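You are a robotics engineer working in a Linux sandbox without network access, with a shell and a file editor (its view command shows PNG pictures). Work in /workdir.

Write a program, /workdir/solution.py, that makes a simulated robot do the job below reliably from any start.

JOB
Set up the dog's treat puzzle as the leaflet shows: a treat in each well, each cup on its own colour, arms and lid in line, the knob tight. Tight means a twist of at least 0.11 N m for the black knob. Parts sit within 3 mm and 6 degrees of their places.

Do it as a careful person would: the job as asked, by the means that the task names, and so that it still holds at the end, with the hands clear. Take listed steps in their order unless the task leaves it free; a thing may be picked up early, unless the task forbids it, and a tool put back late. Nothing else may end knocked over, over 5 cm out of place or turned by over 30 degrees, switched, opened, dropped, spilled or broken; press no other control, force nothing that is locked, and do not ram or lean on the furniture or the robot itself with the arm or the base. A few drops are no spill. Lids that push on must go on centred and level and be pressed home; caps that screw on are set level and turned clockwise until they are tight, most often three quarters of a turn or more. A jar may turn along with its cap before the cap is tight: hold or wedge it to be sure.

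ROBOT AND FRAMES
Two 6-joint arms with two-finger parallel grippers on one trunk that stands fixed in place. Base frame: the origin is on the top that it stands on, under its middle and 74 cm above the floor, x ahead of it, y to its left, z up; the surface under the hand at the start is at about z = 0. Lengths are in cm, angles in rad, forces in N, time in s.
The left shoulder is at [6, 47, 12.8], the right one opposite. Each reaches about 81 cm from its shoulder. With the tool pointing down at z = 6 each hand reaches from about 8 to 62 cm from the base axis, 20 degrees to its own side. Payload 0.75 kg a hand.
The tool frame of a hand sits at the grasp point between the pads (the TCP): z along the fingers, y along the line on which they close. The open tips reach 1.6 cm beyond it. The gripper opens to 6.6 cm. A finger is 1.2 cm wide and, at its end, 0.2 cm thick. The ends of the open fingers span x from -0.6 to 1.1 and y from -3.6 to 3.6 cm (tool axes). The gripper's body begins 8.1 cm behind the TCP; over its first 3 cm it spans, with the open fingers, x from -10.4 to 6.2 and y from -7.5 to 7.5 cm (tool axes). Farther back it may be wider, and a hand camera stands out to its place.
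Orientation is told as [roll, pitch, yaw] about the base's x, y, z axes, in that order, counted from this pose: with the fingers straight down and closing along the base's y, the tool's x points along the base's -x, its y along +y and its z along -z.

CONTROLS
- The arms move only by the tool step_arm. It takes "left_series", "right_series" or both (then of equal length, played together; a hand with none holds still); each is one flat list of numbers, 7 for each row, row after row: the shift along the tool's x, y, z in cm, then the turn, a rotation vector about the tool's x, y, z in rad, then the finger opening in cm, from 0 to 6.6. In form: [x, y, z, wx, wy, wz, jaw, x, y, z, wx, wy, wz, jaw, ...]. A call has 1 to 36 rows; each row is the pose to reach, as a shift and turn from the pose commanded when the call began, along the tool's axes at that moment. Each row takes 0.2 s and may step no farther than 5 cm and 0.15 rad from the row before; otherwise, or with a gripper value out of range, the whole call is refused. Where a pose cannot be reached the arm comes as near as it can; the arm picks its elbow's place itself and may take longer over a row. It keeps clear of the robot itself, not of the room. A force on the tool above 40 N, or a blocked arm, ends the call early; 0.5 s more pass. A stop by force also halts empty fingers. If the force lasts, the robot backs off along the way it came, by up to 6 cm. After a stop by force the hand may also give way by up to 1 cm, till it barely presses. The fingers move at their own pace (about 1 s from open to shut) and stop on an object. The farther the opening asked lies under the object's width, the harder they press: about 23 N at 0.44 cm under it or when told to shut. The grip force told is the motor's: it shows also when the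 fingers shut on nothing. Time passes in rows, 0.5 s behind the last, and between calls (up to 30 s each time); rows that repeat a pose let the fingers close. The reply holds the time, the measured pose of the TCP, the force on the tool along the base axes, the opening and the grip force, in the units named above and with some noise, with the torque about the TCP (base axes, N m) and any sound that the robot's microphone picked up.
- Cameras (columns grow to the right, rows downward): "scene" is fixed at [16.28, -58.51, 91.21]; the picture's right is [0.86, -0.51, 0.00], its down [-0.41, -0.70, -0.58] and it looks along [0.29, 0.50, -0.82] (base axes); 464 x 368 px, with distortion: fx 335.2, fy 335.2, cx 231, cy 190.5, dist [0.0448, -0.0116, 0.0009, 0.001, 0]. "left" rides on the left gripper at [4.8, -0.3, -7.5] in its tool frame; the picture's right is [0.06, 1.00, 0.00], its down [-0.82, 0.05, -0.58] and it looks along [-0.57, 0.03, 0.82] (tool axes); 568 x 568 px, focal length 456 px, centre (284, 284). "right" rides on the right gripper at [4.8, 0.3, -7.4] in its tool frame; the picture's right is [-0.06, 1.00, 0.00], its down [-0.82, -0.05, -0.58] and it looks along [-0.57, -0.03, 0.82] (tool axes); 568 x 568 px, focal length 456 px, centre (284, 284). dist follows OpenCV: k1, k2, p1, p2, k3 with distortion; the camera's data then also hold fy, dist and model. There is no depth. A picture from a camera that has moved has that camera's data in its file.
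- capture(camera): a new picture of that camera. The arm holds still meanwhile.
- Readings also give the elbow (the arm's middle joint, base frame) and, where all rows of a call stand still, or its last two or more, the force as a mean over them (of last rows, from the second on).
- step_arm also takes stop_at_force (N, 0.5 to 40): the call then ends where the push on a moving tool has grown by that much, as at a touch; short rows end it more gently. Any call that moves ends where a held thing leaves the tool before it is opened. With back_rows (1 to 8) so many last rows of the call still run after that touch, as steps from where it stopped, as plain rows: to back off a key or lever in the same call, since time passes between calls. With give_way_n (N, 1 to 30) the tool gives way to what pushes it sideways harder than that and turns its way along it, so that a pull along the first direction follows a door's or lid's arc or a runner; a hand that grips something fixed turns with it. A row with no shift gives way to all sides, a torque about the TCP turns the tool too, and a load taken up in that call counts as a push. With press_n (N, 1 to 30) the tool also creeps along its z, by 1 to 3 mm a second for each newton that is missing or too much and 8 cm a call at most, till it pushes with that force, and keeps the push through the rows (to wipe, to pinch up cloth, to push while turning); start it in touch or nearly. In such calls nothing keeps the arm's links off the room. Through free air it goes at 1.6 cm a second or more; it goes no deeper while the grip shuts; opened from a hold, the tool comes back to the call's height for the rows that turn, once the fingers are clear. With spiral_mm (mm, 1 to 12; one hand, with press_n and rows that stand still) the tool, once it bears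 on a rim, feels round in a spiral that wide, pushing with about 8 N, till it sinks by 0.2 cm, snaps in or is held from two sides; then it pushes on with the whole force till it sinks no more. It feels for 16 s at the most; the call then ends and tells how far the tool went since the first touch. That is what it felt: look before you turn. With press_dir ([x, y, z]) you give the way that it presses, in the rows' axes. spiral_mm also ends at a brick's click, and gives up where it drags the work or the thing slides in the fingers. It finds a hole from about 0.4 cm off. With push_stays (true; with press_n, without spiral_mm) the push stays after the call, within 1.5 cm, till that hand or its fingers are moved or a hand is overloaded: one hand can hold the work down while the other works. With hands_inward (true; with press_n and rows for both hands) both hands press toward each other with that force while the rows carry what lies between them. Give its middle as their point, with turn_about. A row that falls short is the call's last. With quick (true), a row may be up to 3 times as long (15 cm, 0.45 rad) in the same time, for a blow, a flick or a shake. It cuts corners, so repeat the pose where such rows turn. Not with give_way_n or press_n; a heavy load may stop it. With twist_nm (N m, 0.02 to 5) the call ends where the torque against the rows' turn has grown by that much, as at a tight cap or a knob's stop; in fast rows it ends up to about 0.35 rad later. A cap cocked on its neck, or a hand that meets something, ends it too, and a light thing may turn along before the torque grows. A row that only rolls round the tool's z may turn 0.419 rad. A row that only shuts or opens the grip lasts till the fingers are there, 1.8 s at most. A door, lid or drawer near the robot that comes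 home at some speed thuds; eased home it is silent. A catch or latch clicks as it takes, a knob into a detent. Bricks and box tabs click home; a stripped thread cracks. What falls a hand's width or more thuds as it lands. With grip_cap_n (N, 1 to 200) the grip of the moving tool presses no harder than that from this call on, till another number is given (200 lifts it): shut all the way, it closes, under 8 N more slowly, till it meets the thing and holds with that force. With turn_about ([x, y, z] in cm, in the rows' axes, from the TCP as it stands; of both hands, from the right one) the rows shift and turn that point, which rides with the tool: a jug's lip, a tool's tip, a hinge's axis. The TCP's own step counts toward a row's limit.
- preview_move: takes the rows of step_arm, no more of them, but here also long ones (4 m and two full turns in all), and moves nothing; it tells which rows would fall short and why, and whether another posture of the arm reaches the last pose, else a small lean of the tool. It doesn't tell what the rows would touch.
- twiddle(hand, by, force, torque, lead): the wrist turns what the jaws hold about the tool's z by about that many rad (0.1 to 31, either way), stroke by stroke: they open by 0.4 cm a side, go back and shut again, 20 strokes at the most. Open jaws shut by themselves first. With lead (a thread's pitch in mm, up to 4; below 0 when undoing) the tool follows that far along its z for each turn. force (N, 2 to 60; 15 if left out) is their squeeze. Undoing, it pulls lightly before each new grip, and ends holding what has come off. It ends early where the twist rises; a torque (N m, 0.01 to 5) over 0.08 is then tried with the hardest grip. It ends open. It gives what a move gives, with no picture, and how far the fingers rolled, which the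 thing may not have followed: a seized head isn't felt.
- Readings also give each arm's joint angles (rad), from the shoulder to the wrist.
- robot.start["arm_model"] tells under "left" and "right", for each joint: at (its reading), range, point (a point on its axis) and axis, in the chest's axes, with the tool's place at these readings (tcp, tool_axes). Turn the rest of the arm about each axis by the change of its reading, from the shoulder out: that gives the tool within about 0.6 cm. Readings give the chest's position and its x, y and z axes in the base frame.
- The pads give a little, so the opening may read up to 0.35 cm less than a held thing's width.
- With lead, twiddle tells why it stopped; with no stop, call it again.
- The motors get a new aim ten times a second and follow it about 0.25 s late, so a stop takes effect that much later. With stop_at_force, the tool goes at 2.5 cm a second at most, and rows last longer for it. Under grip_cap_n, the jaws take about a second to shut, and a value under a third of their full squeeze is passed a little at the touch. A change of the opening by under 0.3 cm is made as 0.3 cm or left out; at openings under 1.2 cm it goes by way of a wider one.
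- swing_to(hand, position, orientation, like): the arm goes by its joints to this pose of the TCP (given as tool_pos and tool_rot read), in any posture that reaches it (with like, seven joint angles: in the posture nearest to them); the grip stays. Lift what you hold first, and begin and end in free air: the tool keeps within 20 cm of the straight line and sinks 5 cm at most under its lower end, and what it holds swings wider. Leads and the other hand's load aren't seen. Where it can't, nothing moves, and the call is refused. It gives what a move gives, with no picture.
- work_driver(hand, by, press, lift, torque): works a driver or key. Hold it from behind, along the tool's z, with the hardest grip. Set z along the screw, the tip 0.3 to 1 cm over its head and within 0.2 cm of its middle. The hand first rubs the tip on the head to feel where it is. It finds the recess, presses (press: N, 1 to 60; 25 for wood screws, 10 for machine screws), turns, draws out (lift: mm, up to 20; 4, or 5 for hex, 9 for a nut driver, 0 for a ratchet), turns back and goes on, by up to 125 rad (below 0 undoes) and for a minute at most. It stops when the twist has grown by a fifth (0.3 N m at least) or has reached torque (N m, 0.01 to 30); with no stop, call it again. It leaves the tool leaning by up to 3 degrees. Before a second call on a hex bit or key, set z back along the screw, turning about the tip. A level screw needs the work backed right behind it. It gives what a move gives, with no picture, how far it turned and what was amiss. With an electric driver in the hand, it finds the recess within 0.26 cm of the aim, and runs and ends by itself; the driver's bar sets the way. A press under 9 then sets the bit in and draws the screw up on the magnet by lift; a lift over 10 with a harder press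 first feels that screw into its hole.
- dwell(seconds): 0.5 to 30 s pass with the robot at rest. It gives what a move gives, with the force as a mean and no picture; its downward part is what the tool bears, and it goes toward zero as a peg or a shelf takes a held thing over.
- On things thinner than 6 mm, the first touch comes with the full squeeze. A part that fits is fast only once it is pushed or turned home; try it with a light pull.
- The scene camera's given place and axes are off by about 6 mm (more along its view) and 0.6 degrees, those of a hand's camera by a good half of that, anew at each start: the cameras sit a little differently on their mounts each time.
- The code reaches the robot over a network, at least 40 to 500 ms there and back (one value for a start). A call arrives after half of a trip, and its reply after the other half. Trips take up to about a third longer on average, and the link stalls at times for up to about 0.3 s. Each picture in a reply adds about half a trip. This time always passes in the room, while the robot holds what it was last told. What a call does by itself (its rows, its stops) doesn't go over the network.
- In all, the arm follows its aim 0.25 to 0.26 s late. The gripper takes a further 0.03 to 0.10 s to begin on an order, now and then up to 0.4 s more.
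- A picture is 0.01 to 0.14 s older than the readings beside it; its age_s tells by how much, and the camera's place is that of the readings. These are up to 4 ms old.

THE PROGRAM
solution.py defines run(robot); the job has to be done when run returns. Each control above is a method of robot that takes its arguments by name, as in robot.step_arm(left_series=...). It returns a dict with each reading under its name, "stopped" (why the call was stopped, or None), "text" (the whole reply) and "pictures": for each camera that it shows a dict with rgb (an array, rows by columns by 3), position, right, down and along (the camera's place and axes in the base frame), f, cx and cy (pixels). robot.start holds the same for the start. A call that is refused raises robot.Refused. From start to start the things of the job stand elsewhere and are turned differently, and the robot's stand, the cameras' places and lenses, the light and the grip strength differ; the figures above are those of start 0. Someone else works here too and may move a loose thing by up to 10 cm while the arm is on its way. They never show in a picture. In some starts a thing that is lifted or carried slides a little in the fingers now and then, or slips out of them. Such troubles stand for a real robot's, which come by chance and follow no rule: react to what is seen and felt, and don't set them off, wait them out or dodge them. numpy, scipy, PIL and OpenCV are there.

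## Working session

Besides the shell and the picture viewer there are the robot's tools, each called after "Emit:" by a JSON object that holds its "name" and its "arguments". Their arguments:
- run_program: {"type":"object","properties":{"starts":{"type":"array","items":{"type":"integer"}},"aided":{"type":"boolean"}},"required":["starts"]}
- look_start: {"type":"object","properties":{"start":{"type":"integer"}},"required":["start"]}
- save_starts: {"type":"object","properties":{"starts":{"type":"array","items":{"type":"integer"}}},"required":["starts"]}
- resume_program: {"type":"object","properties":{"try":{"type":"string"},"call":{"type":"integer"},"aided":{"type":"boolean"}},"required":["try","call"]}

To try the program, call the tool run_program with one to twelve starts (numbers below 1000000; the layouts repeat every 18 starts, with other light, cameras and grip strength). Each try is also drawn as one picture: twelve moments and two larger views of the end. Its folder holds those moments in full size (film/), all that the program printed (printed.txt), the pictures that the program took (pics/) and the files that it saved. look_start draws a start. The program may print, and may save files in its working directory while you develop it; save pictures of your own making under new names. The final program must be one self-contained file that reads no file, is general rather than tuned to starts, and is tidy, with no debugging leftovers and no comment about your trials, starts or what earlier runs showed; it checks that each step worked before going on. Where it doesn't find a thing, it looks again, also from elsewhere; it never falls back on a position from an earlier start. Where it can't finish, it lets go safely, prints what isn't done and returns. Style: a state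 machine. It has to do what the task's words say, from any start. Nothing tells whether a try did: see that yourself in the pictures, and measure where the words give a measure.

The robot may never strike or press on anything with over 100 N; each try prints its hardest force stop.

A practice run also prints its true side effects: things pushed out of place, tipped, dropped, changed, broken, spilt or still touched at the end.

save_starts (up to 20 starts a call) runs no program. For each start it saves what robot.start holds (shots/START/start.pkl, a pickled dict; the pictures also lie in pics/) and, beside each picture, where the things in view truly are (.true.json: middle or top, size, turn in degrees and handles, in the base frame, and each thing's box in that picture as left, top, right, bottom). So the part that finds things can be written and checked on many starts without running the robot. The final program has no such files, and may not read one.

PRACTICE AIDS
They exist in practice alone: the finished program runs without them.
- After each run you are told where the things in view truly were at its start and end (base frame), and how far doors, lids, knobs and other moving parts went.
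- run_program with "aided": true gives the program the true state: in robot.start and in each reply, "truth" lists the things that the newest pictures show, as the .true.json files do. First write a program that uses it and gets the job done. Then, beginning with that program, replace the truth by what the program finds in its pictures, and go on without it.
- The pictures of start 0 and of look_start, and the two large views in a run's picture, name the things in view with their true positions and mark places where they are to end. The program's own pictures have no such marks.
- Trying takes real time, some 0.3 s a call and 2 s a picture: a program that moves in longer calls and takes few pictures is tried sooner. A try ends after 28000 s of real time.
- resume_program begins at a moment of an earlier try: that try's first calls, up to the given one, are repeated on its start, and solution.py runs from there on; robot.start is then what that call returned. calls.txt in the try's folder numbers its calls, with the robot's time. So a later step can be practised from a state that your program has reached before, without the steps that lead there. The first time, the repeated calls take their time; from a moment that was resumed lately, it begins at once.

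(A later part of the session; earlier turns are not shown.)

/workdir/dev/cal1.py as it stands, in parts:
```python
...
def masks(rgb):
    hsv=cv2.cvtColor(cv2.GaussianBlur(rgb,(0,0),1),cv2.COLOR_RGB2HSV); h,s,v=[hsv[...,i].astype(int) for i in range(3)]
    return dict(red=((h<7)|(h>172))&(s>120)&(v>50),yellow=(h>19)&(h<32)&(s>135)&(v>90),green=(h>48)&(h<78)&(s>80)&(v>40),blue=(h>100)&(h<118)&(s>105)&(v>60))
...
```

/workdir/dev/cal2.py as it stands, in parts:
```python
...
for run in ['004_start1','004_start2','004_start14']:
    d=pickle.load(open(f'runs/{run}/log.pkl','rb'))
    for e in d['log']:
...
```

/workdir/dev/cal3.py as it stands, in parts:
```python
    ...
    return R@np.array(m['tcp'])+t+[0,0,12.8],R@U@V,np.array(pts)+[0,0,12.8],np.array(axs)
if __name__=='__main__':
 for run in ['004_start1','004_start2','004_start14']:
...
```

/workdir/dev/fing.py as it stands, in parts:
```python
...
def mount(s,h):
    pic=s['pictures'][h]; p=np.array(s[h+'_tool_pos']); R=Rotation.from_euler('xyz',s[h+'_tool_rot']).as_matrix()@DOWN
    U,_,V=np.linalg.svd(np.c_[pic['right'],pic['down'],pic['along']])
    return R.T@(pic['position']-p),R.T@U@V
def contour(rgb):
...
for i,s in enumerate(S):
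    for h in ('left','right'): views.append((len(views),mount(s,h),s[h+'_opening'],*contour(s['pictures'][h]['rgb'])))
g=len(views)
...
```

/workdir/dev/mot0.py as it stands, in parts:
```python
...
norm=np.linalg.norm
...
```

View /workdir/dev/v.png

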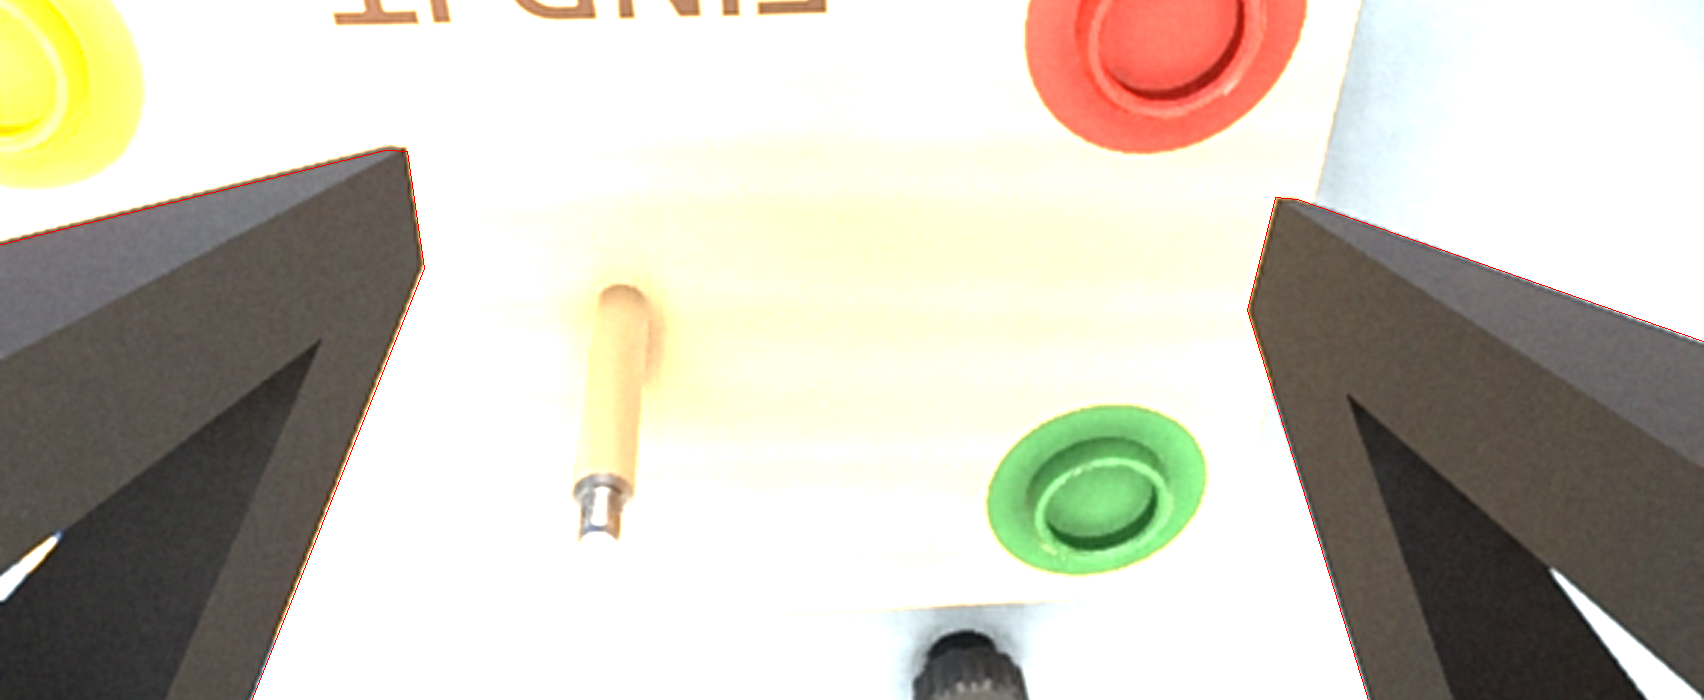

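```bash
mkdir -p /workdir/src; cd /workdir/src; cat > a_head.py <<'E'
"""Sets up the dog's treat puzzle with two soft arms and their hand cameras.

Lengths are in cm, angles in rad. A pose is a pair (position, rotation matrix); the
origin of a part is the middle of its underside. The arms' readings are some degrees
off, so each hand is calibrated on its own fingers and on the puzzle board, and every
grasp and placement is aimed from a fresh close picture.
"""
from dataclasses import dataclass, field

import cv2
import numpy as np
from numpy.linalg import norm
from scipy import ndimage
from scipy.spatial.transform import Rotation

# ---------------------------------------------------------------- geometry

UP = np.array([0.0, 0.0, 1.0])
DOWN = np.diag([-1.0, 1.0, -1.0])


def rz(a):
    c, s = np.cos(a), np.sin(a)
    return np.array([[c, -s, 0.0], [s, c, 0.0], [0.0, 0.0, 1.0]])


def ry(a):
    c, s = np.cos(a), np.sin(a)
    return np.array([[c, 0.0, s], [0.0, 1.0, 0.0], [-s, 0.0, c]])


def rexp(w):
    return cv2.Rodrigues(np.array(w, float))[0]


def rlog(R):
    return Rotation.from_matrix(R).as_rotvec()


def wrap(a, period=2 * np.pi):
    return (a + period / 2) % period - period / 2


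def heading(R):
    """Turn about the vertical of a part, or of a tool that points downward."""
    return np.arctan2(-R[0, 1], R[1, 1])


def lean(R):
    return np.arccos(min(1.0, abs(R[2, 2])))


def attitude(yaw, tilt=0.0):
    """Tool axes with level jaws and the fingers tilted towards the heading yaw."""
    return rz(yaw) @ ry(-tilt) @ DOWN


def compose(a, b):
    return a[0] + a[1] @ b[0], a[1] @ b[1]


def invert(a):
    return -a[1].T @ a[0], a[1].T


def apply(pose, points):
    return pose[0] + np.asarray(points) @ pose[1].T


def raised(pose, dz):
    return pose[0] + dz * UP, pose[1]


def upright(x, y, z, yaw=0.0):
    return np.array([x, y, z], float), rz(yaw)


def circle(radius, z=0.0, x=0.0, y=0.0, n=48):
    t = np.arange(n) * 2 * np.pi / n
    return np.c_[x + radius * np.cos(t), y + radius * np.sin(t), np.full(n, z)]


def slab(half_x, half_y, corner, levels):
    """Hull points of a rounded box; levels are pairs (height, inset)."""
    return np.vstack([circle(corner - inset, z, sx * (half_x - corner), sy * (half_y - corner), n=24)
                      for z, inset in levels for sx in (-1, 1) for sy in (-1, 1)])


def turned(levels):
    """Hull points of a round thing; levels are pairs (height, radius)."""
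    return np.vstack([circle(radius, z) for z, radius in levels])


E
cat > b_parts.py <<'E'
# ---------------------------------------------------------------- the things

@dataclass
class Shape:
    colour: str
    half_length: float
    half_width: float
    height: float
    hull: np.ndarray
    outline: np.ndarray = None                      # what shows as its colour, if not the hull
    holes: list = field(default_factory=list)       # (x, radius) of rims in the top face
    spots: list = field(default_factory=list)       # (x, y, colour) of discs on the top face
    bite: float = 1.0                               # fingertips this far below the top
    squeeze: float = 15.0                           # N

    @property
    def is_round(self):
        return self.half_length == self.half_width


BOARD_TOP = 2.3
POST_TOP = 10.3
SPOT_RADIUS = 2.9
SPOTS = {"red": (-11.5, -6.2), "yellow": (11.5, -6.2), "blue": (11.5, 6.2), "green": (-11.5, 6.2)}
ARM_WELL = 4.8
TRAY_TOP = 0.4


def bar(colour, height, holes, bite):
    hull = slab(7.2, 2.4, 1.2, [(0.0, 0.2), (0.2, 0.0), (height - 0.2, 0.0), (height, 0.2)])
    return Shape(colour, 7.2, 2.4, height, hull, holes=holes, bite=bite, squeeze=20.0)


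def cup(colour):
    return Shape(colour, 2.35, 2.35, 3.8, turned([(0.0, 2.35), (3.5, 2.35), (3.8, 2.15)]), bite=2.0, squeeze=10.0)


ARM_HOLES = [(0.0, 0.62), (-ARM_WELL, 1.6), (ARM_WELL, 1.6)]
SHAPES = {
    "board": Shape("wood", 15.5, 10.0, BOARD_TOP,
                   slab(15.5, 10.0, 2.5, [(0.0, 0.0), (BOARD_TOP - 0.15, 0.0), (BOARD_TOP, 0.15)]),
                   spots=[(x, y, colour) for colour, (x, y) in SPOTS.items()]),
    "spacer": Shape("pale", 1.8, 1.8, 0.9, turned([(0.0, 1.8), (0.9, 1.8)]), outline=circle(1.77, 0.9), bite=0.72),
    "orange arm": bar("orange", 2.3, ARM_HOLES, 1.9),
    "teal arm": bar("teal", 2.3, ARM_HOLES, 1.9),
    "lid": bar("purple", 1.2, [(0.0, 0.62)], 1.0),
    "knob": Shape("dark", 1.7, 1.7, 2.8, turned([(0.0, 1.0), (1.0, 1.7), (2.6, 1.7), (2.8, 1.5)]), bite=1.6),
    "treat": Shape("brown", 1.2, 1.2, 1.6, turned([(0.0, 1.2), (1.5, 1.2), (1.6, 1.1)]), bite=0.7, squeeze=5.0),
    **{colour + " cup": cup(colour) for colour in SPOTS},
}

FULL_OPENING = 6.6
TIP = np.array([0.32, 0.0, 1.6])                    # between the fingertips, in the tool frame


def finger_edge(opening, side):
    """The corners that outline a finger in its hand's camera, in the tool frame."""
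    corners = np.array([[1.74, 1.56, -2.4], [0.815, 0.166, 1.6], [0.815, 0.0, 1.6],
                        [-0.172, 0.0, 1.6], [-1.586, 0.387, -2.4]])
    return (corners + [0.0, opening / 2, 0.0]) * [1.0, side, 1.0]


E
cat > c_vision.py <<'E'
# ---------------------------------------------------------------- vision

TABLE_TINT = np.array([0.80, 0.91, 1.0])


def sample(image, uv, how=cv2.INTER_LINEAR):
    """Image values at an array of pixels that has two or three axes."""
    grid = np.asarray(uv, np.float32)
    if grid.ndim == 2:
        return sample(image, grid[:, None], how)[:, 0]
    return cv2.remap(image, grid, None, how, borderMode=cv2.BORDER_REPLICATE)


def table_gains(pictures):
    """White balance that gives the table, which fills most of these pictures, its own tint."""
    pixels = np.vstack([p["rgb"][:300:4, 120:450:4].reshape(-1, 3) for p in pictures]).astype(float)
    pixels = pixels[(pixels.min(1) > 70) & (pixels.max(1) < 245)]
    gains = TABLE_TINT / np.median(pixels / pixels[:, 2:], axis=0)
    return gains / gains.mean()


def colour_masks(image):
    """Which pixels may belong to each colour of thing."""
    soft = cv2.GaussianBlur(image, (0, 0), 0.8)
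    h, s, v = cv2.split(cv2.cvtColor(soft, cv2.COLOR_RGB2HSV))
    warmth = (soft[..., 0] + 1) / (soft[..., 2] + 1)
    table = (h > 190) & (h < 235) & (s > 0.09) & (s < 0.37) & (v > 45)
    level = np.median(v[table]) if table.mean() > 0.02 else 160.0
    lit = v > 28
    return {
        "table": table & (v > 0.42 * level),
        "red": lit & ((h < 13) | (h > 340)) & (s > 0.36),
        "orange": lit & (h > 6) & (h < 34) & (s > 0.40),
        "brown": lit & (h > 8) & (h < 34) & (s > 0.38),
        "wood": lit & (h > 24) & (h < 65) & (s > 0.14),
        "yellow": lit & (h > 39) & (h < 64) & (s > 0.52),
        "green": lit & (h > 90) & (h < 160) & (s > 0.25),
        "teal": lit & (h > 162) & (h < 194) & (s > 0.22),
        "blue": lit & (h > 202) & (h < 235) & (s > 0.39),
        "purple": lit & (h > 250) & (h < 305) & (s > 0.2),
        "pale": (warmth > 0.95) & (s < 0.22) & (v > 0.75 * level),
        "dark": (v < 0.25 * level) | ((v < 0.58 * level) & (s < 0.2)),
    }


class View:
    """A picture with the poses of its camera and of the tool that carries it."""

    def __init__(self, picture, gains):
        self.image = picture["rgb"].astype(np.float32) * np.float32(gains)
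        self.focal = picture["f"]
        self.centre = np.array([picture["cx"], picture["cy"]]) - 0.5
        self.size = np.array(self.image.shape[1::-1])
        self.masks = {name: mask.astype(np.float32) for name, mask in colour_masks(self.image).items()}
        self.hidden = np.zeros(self.image.shape[:2], np.uint8)
        self.reading = self.tool = self.camera = None

    def project(self, points):
        q = (points - self.camera[0]) @ self.camera[1]
        return q[..., :2] / np.maximum(q[..., 2:], 0.5) * self.focal + self.centre

    def on_plane(self, uv, z):
        rays = np.c_[(uv - self.centre) / self.focal, np.ones(len(uv))] @ self.camera[1].T
        return self.camera[0] + rays * ((z - self.camera[0][2]) / np.minimum(rays[:, 2:], -0.05))

    def cover(self, points, margin=0, onto=None):
        """Mask of the convex body with these points."""
        mask = np.zeros_like(self.hidden) if onto is None else onto
        hull = cv2.convexHull(np.clip(self.project(points), -8000, 8000).round().astype(np.int32))
        cv2.fillConvexPoly(mask, hull, 1)
        if margin:
            cv2.polylines(mask, [hull], True, 1, 2 * margin)
        return mask

    def hide_fingers(self, opening):
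        for side in (-1, 1):
            edge = finger_edge(opening, side)
            far = np.vstack([edge[0] + 0.95 * (edge[0] - edge[1]), edge[4] + 1.6 * (edge[4] - edge[3])])
            self.cover(apply(self.tool, np.vstack([edge, far, far + [0.0, 3.0 * side, 0.0]])), 4, self.hidden)

    def shows(self, uv, hidden=None):
        inside = np.all((uv > 1) & (uv < self.size - 2), axis=-1)
        return inside & (sample(self.hidden if hidden is None else hidden, uv, cv2.INTER_NEAREST) == 0)

    def jacobian(self, points, normals, pivot):
        """How points move along picture normals when they are shifted, and turned about a pivot."""
        q = (points - self.camera[0]) @ self.camera[1]
        g = np.c_[normals, -(normals * q[:, :2]).sum(1) / q[:, 2]] * (self.focal / q[:, 2:])
        g = g @ self.camera[1].T
        return np.c_[g, np.cross(points - pivot, g)]


def loop_edges(view, loop, count):
    """Even samples of a closed convex loop of points, with outward normals in the picture."""
    loop = np.vstack([loop, loop[:1]])
    along = np.r_[0.0, np.cumsum(norm(np.diff(loop, axis=0), axis=1))]
    at = (np.arange(count) + 0.5) / count * along[-1]
    points, ahead = (np.column_stack([np.interp(t, along, c) for c in loop.T]) for t in (at, at + 1e-3))
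    front = (points - view.camera[0]) @ view.camera[1][:, 2] > 1.5
    uv = view.project(points)
    step = view.project(ahead) - uv
    normals = np.c_[step[:, 1], -step[:, 0]] / (norm(step, axis=1, keepdims=True) + 1e-12)
    normals *= np.sign(((uv - uv.mean(0)) * normals).sum(1))[:, None]
    return points[front], normals[front]


def model_edges(view, shape, pose):
    """Groups (points, normals, colour inside or None, is the outline) that the thing should show."""
    body = apply(pose, shape.hull if shape.outline is None else shape.outline)
    hull = cv2.convexHull(view.project(body).astype(np.float32), returnPoints=False)[:, 0]
    points, normals = loop_edges(view, body[hull], 60 if shape.is_round else 140)
    if shape.spots:
        top = points[:, 2] > pose[0][2] + 0.8 * shape.height
        points, normals = points[top], normals[top]
    groups = [(points, normals, shape.colour, True)]
    for x, radius in shape.holes:
        groups.append((*loop_edges(view, apply(pose, circle(radius, shape.height, x)), 36), None, False))
    for x, y, colour in shape.spots:
        groups.append((*loop_edges(view, apply(pose, circle(SPOT_RADIUS, shape.height, x, y)), 48), colour, False))
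    return [group for group in groups if len(group[0])]


def edge_offsets(view, uv, normals, colour, reach, hidden):
    """Where the edge lies along each normal: (offset in pixels, is in view, was found)."""
    steps = np.linspace(-reach, reach, 4 * int(reach) + 1)
    line = uv[:, None] + steps[None, :, None] * normals[:, None]
    seen = view.shows(line, hidden).all(1)
    found = seen.copy()
    if colour is not None:
        share = sample(view.masks[colour], line)
        found &= (share[:, :3].max(1) > 0.5) & (share[:, -2:].max(1) < 0.5)
    if colour is None or reach < 4:
        profile = sample(view.image, line)
        outer = profile[:, -2:].mean(1)
        contrast = profile[:, :2].mean(1) - outer
        if colour not in (None, "pale", "dark"):    # blind to shadows on the ground
            contrast -= outer * ((contrast * outer).sum(1) / ((outer ** 2).sum(1) + 1))[:, None]
        size = norm(contrast, axis=1)
        share = np.clip(np.einsum("nsc,nc->ns", profile - outer[:, None], contrast) / (size[:, None] ** 2 + 1e-6), 0, 1)
        found &= size > (22 if colour is None else 8)
    else:
        share = np.maximum.accumulate(share[:, ::-1], axis=1)[:, ::-1]
    return (share.mean(1) - 0.5) * (2 * reach + 0.5), seen, found


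@dataclass
class Fit:
    pose: tuple
    twist: np.ndarray           # shift and turn from the guess, about the pivot
    information: np.ndarray     # of the twist, from the picture alone
    seen: float                 # share of the model's edges that is in view
    match: float                # share of those that the picture bears out


def fit_shape(view, shape, guess, spread, reach=14, axes=np.eye(3), pivot=None, hidden=None):
    """Moves a shape from a guessed pose onto its edges in the picture.

    spread holds the expected errors of the guess: three shifts and three turns along axes.
    """
    pivot = guess[0] if pivot is None else pivot
    basis = np.kron(np.eye(2), axes)
    prior = np.diag(np.r_[np.zeros(6), 1 / 0.4 ** 2])
    prior[:6, :6] = basis @ np.diag(1 / np.square(spread)) @ basis.T
    state, pose = np.zeros(7), guess    # the seventh is how much the outline is blurred outward
    for window in [r for r in (40, 28, 20, 14, 14, 9, 6) if r <= reach] + [4, 3, 3]:
        rows, offsets, seen, found = [], [], [], []
        for points, normals, colour, is_outline in model_edges(view, shape, pose):
            if colour is None and window > 6:
                continue
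            offset, in_view, ok = edge_offsets(view, view.project(points), normals, colour, window, hidden)
            rows.append(np.c_[view.jacobian(points, normals, pivot + state[:3]), np.full(len(points), is_outline)])
            offsets.append(offset - state[6] * is_outline)
            seen.append(in_view)
            found.append(ok)
        if not rows:
            return Fit(guess, np.zeros(6), np.zeros((6, 6)), 0.0, 0.0)
        rows, offsets, seen, found = map(np.concatenate, (rows, offsets, seen, found))
        step, noise = np.zeros(7), max(1.0, window / 5)
        for scale in (window, window / 2, window / 4, window / 4):
            weights = found / (1 + ((offsets - rows @ step) / scale) ** 2) / noise ** 2
            information = rows.T @ (rows * weights[:, None])
            step = np.linalg.solve(information + prior, rows.T @ (weights * offsets) - prior @ state)
        state += step
        turn = rexp(state[3:6])
        pose = pivot + state[:3] + turn @ (guess[0] - pivot), turn @ guess[1]
    good = found & (np.abs(offsets - rows @ step) < 1.3)
    information = information[:6, :6] - np.outer(information[:6, 6], information[6, :6]) / (information + prior)[6, 6]
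    return Fit(pose, state[:6], information, seen.mean(), good.sum() / max(seen.sum(), 1))


def blobs(view, colour, z, least_area, hidden):
    """Patches of a colour, each as points on the plane at height z, with its area there."""
    mask = cv2.morphologyEx(np.uint8(view.masks[colour] * (hidden == 0)), cv2.MORPH_OPEN, np.ones((3, 3)))
    for contour in cv2.findContours(mask, cv2.RETR_CCOMP, cv2.CHAIN_APPROX_NONE)[0]:
        if len(contour) > 24 and cv2.contourArea(contour, True) < 0:
            rim = np.float32(view.on_plane(contour[:, 0].astype(float), z)[:, :2])
            area = cv2.contourArea(rim)
            if area > least_area and np.abs(rim).max() < 110:
                yield rim, area


def share_of(view, colour, points, hidden=None):
    """Share of those points in view that show a colour, or None if there are hardly any."""
    uv = view.project(points)
    seen = view.shows(uv, hidden)
    return sample(view.masks[colour], uv)[seen].mean() if seen.sum() >= 4 else None


def find_parts(view, name, z, hidden):
    """All upright parts of a kind that the picture shows standing at height z."""
    shape = SHAPES[name]
    footprint = 4 * shape.half_length * shape.half_width
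    level = shape.height * (1.0 if shape.outline is not None else 0.6)
    fits = []
    for rim, area in blobs(view, shape.colour, z + level, 0.3 * footprint, hidden):
        (x, y), (a, b), angle = cv2.minAreaRect(rim)
        if area > 4 * footprint or max(a, b) > 2 * shape.half_length + 3 * shape.height:
            continue
        yaw, slack = np.radians(angle + 90 * (b > a)), max(0.0, shape.half_length - max(a, b) / 2)
        shifts = (-slack, slack) if slack > 0.7 and not shape.is_round else (0.0,)
        tries = []
        for shift in shifts:
            guess = upright(x + shift * np.cos(yaw), y + shift * np.sin(yaw), z, yaw)
            reach = view.focal * 0.9 / norm(guess[0] - view.camera[0])
            spread = [2, 2, 0.25, 1e-3, 1e-3, 1e-3 if shape.is_round else 0.3]
            tries.append(fit_shape(view, shape, guess, spread, reach, hidden=hidden))
        best = max(tries, key=lambda fit: fit.match)
        if best.match > 0.55 and best.seen > 0.45 and abs(best.twist[2]) < 0.9:
            fits.append(best)
    return fits


def guess_board(view, hidden):
    """Board poses that pairs of coloured discs on wood suggest."""
    spots = []
    for colour, place in SPOTS.items():
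        for rim, area in blobs(view, colour, BOARD_TOP, 7.0, hidden):
            middle, radius = cv2.minEnclosingCircle(rim)
            wood = share_of(view, "wood", circle(radius + 0.4, BOARD_TOP, *middle), hidden)
            if radius < 5.5 and wood is not None and wood > 0.5:
                spots.append((area, np.array(middle), np.array(place)))
    spots.sort(key=lambda spot: -spot[0])
    for i, (_, a, place_a) in enumerate(spots):
        for _, b, place_b in spots[:i]:
            apart, true_apart = complex(*(a - b)), complex(*(place_a - place_b))
            if abs(true_apart) > 0 and abs(abs(apart / true_apart) - 1) < 0.2:
                yaw = np.angle(apart / true_apart)
                yield upright(*((a + b) / 2 - rz(yaw)[:2, :2] @ (place_a + place_b) / 2), 0.0, yaw)


def fit_mount(view, opening):
    """The camera's shift on its mount, from the outline of the open fingers; None if unclear.

    The view has the tool frame for its world.
    """
    grey = view.image.max(2)
    home, shift, share = view.camera, np.zeros(3), np.linspace(0.08, 0.92, 16)[:, None]
    for reach in (45, 30, 15, 8, 4, 3, 3):
        view.camera = home[0] + shift, home[1]
        rows, offsets = [], []
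        for side in (-1, 1):
            corners = finger_edge(opening, side)
            for k in (0, 2, 3):
                a, b = corners[k], corners[k + 1]
                points = a + share * (b - a)
                step = np.diff(view.project(np.array([a, b])), axis=0)[0]
                normals = np.tile(side * np.array([-step[1], step[0]]) / norm(step), (len(points), 1))
                steps = np.linspace(-reach, reach, 4 * reach + 1)
                line = view.project(points)[:, None] + steps[None, :, None] * normals[:, None]
                profile = sample(grey, line)
                dark, light = profile[:, :2].mean(1, keepdims=True), profile[:, -2:].mean(1, keepdims=True)
                ok = view.shows(line).all(1) & (dark[:, 0] < 0.55 * light[:, 0]) & (light[:, 0] > 70)
                inside = np.clip((light - profile) / (light - dark + 1e-6), 0, 1)
                inside = inside > 0.5 if reach > 4 else inside
                rows.append(-view.jacobian(points, normals, np.zeros(3))[ok, :3])
                offsets.append(((inside.mean(1) - 0.5) * (2 * reach + 0.5))[ok])
        rows, offsets, step = np.vstack(rows), np.concatenate(offsets), np.zeros(3)
        for scale in (reach, reach / 2, reach / 4):
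            weights = 1 / (1 + ((offsets - rows @ step) / scale) ** 2)
            step = np.linalg.solve(rows.T @ (rows * weights[:, None]) + 5 * np.eye(3), rows.T @ (weights * offsets))
        shift += step
    return shift if np.sum(np.abs(offsets - rows @ step) < 1.2) > 55 else None


E
cat > d_arm.py <<'E'
# ---------------------------------------------------------------- the arms

class Arm:
    """Kinematics of one arm, in the frame of its own readings."""

    def __init__(self, start, name):
        model = start["arm_model"][name]
        points = np.array(model["point"])
        upper = points[3] - points[1]
        self.shoulder = points[1] + start["chest position"]
        self.upper, self.fore, self.hand = norm(upper), norm(points[5] - points[3]), norm(model["tcp"] - points[5])
        self.bend = np.arctan2(np.cross(UP, upper) @ model["axis"][1], upper[2]) - model["at"][1]
        self.limits = np.array(model["range"])[[0, 1, 3, 4, 5, 6]]
        self.side = np.sign(self.shoulder[1])

    def forward(self, q):
        swivel = rz(q[0])
        fore = swivel @ ry(q[1] + q[2])
        tool = fore @ rz(q[3]) @ ry(q[4]) @ rz(q[5])
        upper = swivel @ ry(q[1] + self.bend)
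        return self.shoulder + self.upper * upper[:, 2] + self.fore * fore[:, 2] + self.hand * tool[:, 2], tool

    def inverse(self, pose):
        wrist = pose[0] - self.hand * pose[1][:, 2] - self.shoulder
        cosine = (wrist @ wrist - self.upper ** 2 - self.fore ** 2) / (2 * self.upper * self.fore)
        elbow = np.arccos(np.clip(cosine, -1.0, 1.0))
        swivel = np.arctan2(wrist[1], wrist[0])
        lift = (np.arctan2(norm(wrist[:2]), wrist[2]) - self.bend
                - np.arctan2(self.fore * np.sin(elbow), self.upper + self.fore * np.cos(elbow)))
        w = (rz(swivel) @ ry(lift + elbow + self.bend)).T @ pose[1]
        return np.array([swivel, lift, elbow + self.bend, np.arctan2(w[1, 2], w[0, 2]),
                         np.arccos(np.clip(w[2, 2], -1.0, 1.0)), np.arctan2(w[2, 1], -w[2, 0])])

    def margin(self, q):
        """How far the joints are from their limits and the elbow from being stretched."""
        return min((q - self.limits[:, 0]).min(), (self.limits[:, 1] - q).min(), q[2] - self.bend - 0.25)

    def loads(self, q):
        """Levers of the weight about shoulder and elbow, as shares of the longest."""
        fore, hand = np.sin(q[1] + q[2]), np.sin(q[1] + q[2] + q[4])
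        return np.array([0.55 * np.sin(q[1] + self.bend) + 0.35 * fore + 0.1 * hand, 0.8 * fore + 0.2 * hand])

    def azimuth(self, point):
        return np.arctan2(point[1] - self.shoulder[1], point[0] - self.shoulder[0])

    def polar(self, azimuth, radius, z):
        return np.r_[self.shoulder[:2] + radius * np.array([np.cos(azimuth), np.sin(azimuth)]), z]


class Calibration:
    """Kalman filter over the errors of both arms and the pose of the board.

    Per arm: six joint offsets, two sags, the shift of its foot, and shift and turn of its camera.
    """

    SPREAD = np.r_[0.02, 0.012, 0.012, 0.05, 0.025, 0.05, 0.01, 0.01, 0.3, 0.3, 0.2, [0.04] * 3, [0.006] * 3]
    VIEW_NOISE = np.diag(np.square([0.04] * 3 + [0.002] * 3))
    SIZE = len(SPREAD)

    def __init__(self):
        self.state = np.zeros(2 * self.SIZE + 3)
        self.cov = np.diag(np.square(np.r_[self.SPREAD, self.SPREAD, 1.0, 1.0, 1.0]))

    def of(self, index, state=None):
        return (self.state if state is None else state)[index * self.SIZE:(index + 1) * self.SIZE]

    @property
    def board(self):
        x, y, yaw = self.state[-3:]
        return upright(x, y, 0.0, yaw)

    def loosen_board(self, shift, turn):
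        self.cov[-3:, -3:] += np.diag(np.square([shift, shift, turn]))

    def restart_board(self, pose):
        self.state[-3:] = *pose[0][:2], heading(pose[1])
        self.cov[-3:, :] = self.cov[:, -3:] = 0.0
        self.loosen_board(5.0, 0.3)

    def update(self, hand, view, guess, fit):
        """Takes in a fit of the board, made from the pose guess about the view's tool point."""
        pivot = view.tool[0].copy()
        seen_at = compose(invert(view.camera), fit.pose)
        camera = view.camera

        def miss(state):
            x, y, yaw = state[-3:]
            expected = compose(camera, compose(invert(hand.poses(view.reading, state)[1]), upright(x, y, 0.0, yaw)))
            change = compose(compose(camera, seen_at), invert(expected))
            return np.r_[apply(change, pivot) - pivot, rlog(change[1])]

        weight = fit.information @ np.linalg.inv(np.eye(6) + self.VIEW_NOISE @ fit.information)
        state = self.state.copy()
        for _ in range(2):
            residual = miss(state)
            slope = np.column_stack([(residual - miss(state + 1e-4 * e)) / 1e-4 for e in np.eye(len(state))])
            cov = np.linalg.inv(np.linalg.inv(self.cov) + slope.T @ weight @ slope)
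            state = self.state + cov @ slope.T @ weight @ (residual + slope @ (state - self.state))
        self.state, self.cov = state, (cov + cov.T) / 2
        view.tool, view.camera = hand.poses(view.reading)
        return miss(state)


E
cd /workdir; cat > dev/off.py <<'E'
import pickle,sys,numpy as np
exec(''.join(open(f'/workdir/src/{n}.py').read() for n in ('a_head','b_parts','c_vision','d_arm')))
np.set_printoptions(precision=2,suppress=True,linewidth=220)
def cam_of(pic):
    u,_,v=np.linalg.svd(np.c_[pic['right'],pic['down'],pic['along']]); return np.array(pic['position'],float),u@v
def read_of(r,h): return np.array(r[h+'_tool_pos']),Rotation.from_euler('xyz',r[h+'_tool_rot']).as_matrix()@DOWN
class OH:
    def __init__(s,start,name,i,cal):
        s.arm=Arm(start,name); s.i=i; s.cal=cal; s.name=name
        s.mount=compose(invert(read_of(start,name)),cam_of(start['pictures'][name])); s.shift=np.zeros(3); s.gains=np.ones(3)
    def poses(s,reading,state=None):
        e=s.cal.of(s.i,state); q=s.arm.inverse(reading); dq=e[:6].copy(); dq[1:3]+=e[6:8]*s.arm.loads(q)
        p,R=s.arm.forward(q+dq); tool=(p+e[8:11],R)
        return tool,compose(tool,(s.mount[0]+s.shift+e[11:14],rexp(e[14:17])@s.mount[1]))
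    def view(s,e):
        v=View(e['pic'],s.gains); v.reading=compose(cam_of(e['pic']),invert(s.mount)); v.tool,v.camera=s.poses(v.reading); v.hide_fingers(e['r'][s.name+'_opening']); return v
def draw(v,items,k=2):
    im=cv2.resize(np.clip(v.image,0,255).astype(np.uint8)[:,:,::-1],None,fx=k,fy=k,interpolation=cv2.INTER_CUBIC)
    for sh,pose in items:
        for P,n,c,o in model_edges(v,sh,pose):
            for u in v.project(P): cv2.circle(im,tuple(int(round(x)) for x in (u+.5)*k-.5),1,(255,0,255) if c else (0,255,0),-1)
    return im
def calibrate(D,verbose=False):
    cal=Calibration(); H={n:OH(D['start'],n,i,cal) for i,n in enumerate(('left','right'))}; log=D['log']; have=False
    for n,h in H.items():
        sv=[e for e in log if e['hand']==n and e['tag']=='survey']; h.gains=table_gains([e['pic'] for e in sv]); S=[]
        for e in sv:
            v=View(e['pic'],h.gains); v.camera=h.mount; s=fit_mount(v,e['r'][n+'_opening'])
            if s is not None: S.append(s)
        h.shift=np.median(S,0)
        if verbose: print(n,h.gains,'shift',h.shift,len(S),np.std(S,0))
    for e in [e for e in log if e['tag']=='board']+[e for e in log if e['tag']=='survey']:
        h=H[e['hand']]; v=h.view(e); best=None
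        for g in guess_board(v,v.hidden):
            f=fit_shape(v,SHAPES['board'],g,[3,3,1.5,.1,.1,.2],28,pivot=v.tool[0])
            if best is None or f.match>best[1].match: best=g,f
        if best is None or best[1].match<0.6:
            if verbose: print(e['tag'],h.name,'none',best and best[1].match)
            continue
        if not have: cal.restart_board(best[1].pose); have=True
        r=cal.update(h,v,*best)
        if verbose: print(e['tag'],h.name,'seen %.2f match %.2f'%(best[1].seen,best[1].match),r[:3],np.degrees(r[3:]),cal.state[-3:-1],'%.1f'%np.degrees(cal.state[-1]))
    return cal,H
if __name__=='__main__':
  for run in sys.argv[1:]:
    D=pickle.load(open(f'runs/{run}/log.pkl','rb')); cal,H=calibrate(D,True); print(D['T']['puzzle board'])
    for i in (0,1): e=cal.of(i); print(np.degrees(e[:8]),e[8:14],np.degrees(e[14:]))
    ims=[]
    for e in D['log']:
        if not e['tag'].startswith('close'): continue
        nm=e['tag'][6:]; T=D['T'][nm]; nm={'white spacer':'spacer','purple puzzle lid':'lid'}.get(nm,'treat' if 'treat' in nm else nm.replace('puzzle ',''))
        v=H[e['hand']].view(e); F=find_parts(v,nm,TRAY_TOP*(nm=='treat'),v.hidden)
        if not F: print(nm,'NONE'); ims.append(draw(v,[])[:760,240:900]); continue
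        f=min(F,key=lambda f:norm(f.pose[0][:2]-T['centre'][:2])); print(nm,len(F),'err',f.pose[0][:2]-T['centre'][:2],'dz %.2f yaw %.1f seen %.2f match %.2f'%(f.twist[2],wrap(np.degrees(heading(f.pose[1]))-T['yaw'],180)*(not SHAPES[nm].is_round),f.seen,f.match))
        ims.append(draw(v,[(SHAPES[nm],f.pose) for f in F])[:760,240:900])
    ims=[ims[i] for i in (0,2,4,6,8,-2)]
    cv2.imwrite('dev/v.png',np.vstack([np.hstack(ims[:3]),np.hstack(ims[3:])]))
E
time python3 dev/off.py 006_start18
```

```text
left [0.96 1.   1.03] shift [-0.35 -0.32  0.15] 4 [0. 0. 0.]
right [0.97 1.   1.03] shift [ 0.06 -0.09 -0.54] 5 [0.   0.   0.01]
board left seen 0.67 match 0.92 [ 0.  0. -0.] [-0.02  0.01 -0.  ] [41.12 -1.89] -85.9
board left none None
board left none 0.5708333333333333
board left seen 0.78 match 0.70 [-0.04 -0.03 -0.03] [ 0.03 -0.11  0.02] [40.88 -2.24] -87.9
board left seen 0.57 match 1.00 [0.01 0.   0.07] [-0.05  0.07  0.04] [40.88 -2.22] -88.1
board right seen 0.59 match 0.83 [-0.01 -0.04 -0.03] [ 0.1  -0.06  0.04] [39.86 -3.11] -89.3
board right seen 0.76 match 0.68 [-0.05  0.05 -0.01] [-0.08 -0.11  0.02] [39.78 -3.25] -89.3
board right seen 0.60 match 0.62 [-0.06 -0.1  -0.01] [ 0.22 -0.17  0.  ] [39.73 -3.29] -89.3
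board right seen 0.60 match 1.00 [-0.02 -0.    0.01] [-0.01 -0.06 -0.02] [39.7  -3.31] -89.3
board right seen 0.77 match 0.84 [ 0.   -0.   -0.01] [0.04 0.04 0.  ] [39.71 -3.31] -89.3
survey left none None
survey left none None
survey left none None
survey left none None
survey left seen 0.64 match 0.79 [ 0.52  0.14 -0.34] [-0.72  0.5  -0.09] [39.67 -3.29] -89.4
survey right none None
survey right none None
survey right none None
survey right seen 0.89 match 0.73 [ 0.56 -0.23 -0.29] [0.57 0.46 0.55] [39.74 -3.29] -89.3
survey right none None
{'name': 'puzzle board', 'centre': [39.9, -3.3, 5.2], 'size': [31.0, 20.0, 10.3], 'yaw': -89.0, 'tilt': 0, 'foot_top_z': [0.0, 10.3]}
[-1.41  0.6   0.34  4.61  1.01  2.37 -0.35 -0.28] [-0.   -0.31 -0.02 -0.   -0.03  0.01] [-0.35  0.12  0.24]
[ 0.36  0.13 -0.24 -2.76  1.43  0.49 -0.    0.08] [-0.    0.3   0.04  0.02  0.04  0.  ] [-0.04  0.11 -0.25]
spacer 1 err [-0.47  0.06] dz -0.03 yaw 0.0 seen 1.00 match 1.00
spacer 1 err [-0.5   0.07] dz 0.07 yaw 0.0 seen 1.00 match 0.93
orange arm 1 err [-0.33 -0.08] dz 0.04 yaw 0.4 seen 0.78 match 0.85
orange arm 1 err [-0.33 -0.03] dz 0.08 yaw 0.4 seen 0.76 match 0.88
teal arm 1 err [-0.42 -0.09] dz -0.13 yaw -0.4 seen 0.79 match 0.88
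teal arm 1 err [-0.44 -0.08] dz -0.12 yaw -0.4 seen 0.75 match 0.90
lid 1 err [-0.47  0.26] dz -0.19 yaw -0.2 seen 0.75 match 0.83
lid 1 err [-0.59 -0.09] dz 0.17 yaw -0.1 seen 0.69 match 0.98
red cup 1 err [-0.14  0.26] dz -0.44 yaw 0.0 seen 1.00 match 0.82
red cup 1 err [-0.04  0.17] dz -0.42 yaw -0.0 seen 0.95 match 0.93
yellow cup 1 err [-0.17 -0.32] dz -0.11 yaw 0.0 seen 0.95 match 0.81
yellow cup 1 err [-0.12 -0.54] dz -0.31 yaw -0.0 seen 0.78 match 0.94
green cup 1 err [-0.17  0.02] dz -0.36 yaw -0.0 seen 1.00 match 0.82
green cup 1 err [-0.13 -0.14] dz -0.34 yaw 0.0 seen 1.00 match 0.95
treat 3 err [-0.19 -0.1 ] dz -0.26 yaw -0.0 seen 1.00 match 1.00
treat 6 err [-0.17 -0.27] dz -0.32 yaw 0.0 seen 1.00 match 1.00
treat 4 err [-0.13 -0.07] dz -0.27 yaw -0.0 seen 1.00 match 1.00
treat 8 err [-0.12 -0.24] dz -0.32 yaw 0.0 seen 1.00 match 1.00
blue cup 1 err [-0.16  0.2 ] dz -0.34 yaw -0.0 seen 1.00 match 1.00
blue cup 1 err [-0.12  0.1 ] dz -0.32 yaw 0.0 seen 0.87 match 1.00
real	0m3.484s
user	0m2.746s
sys	0m0.483s
```

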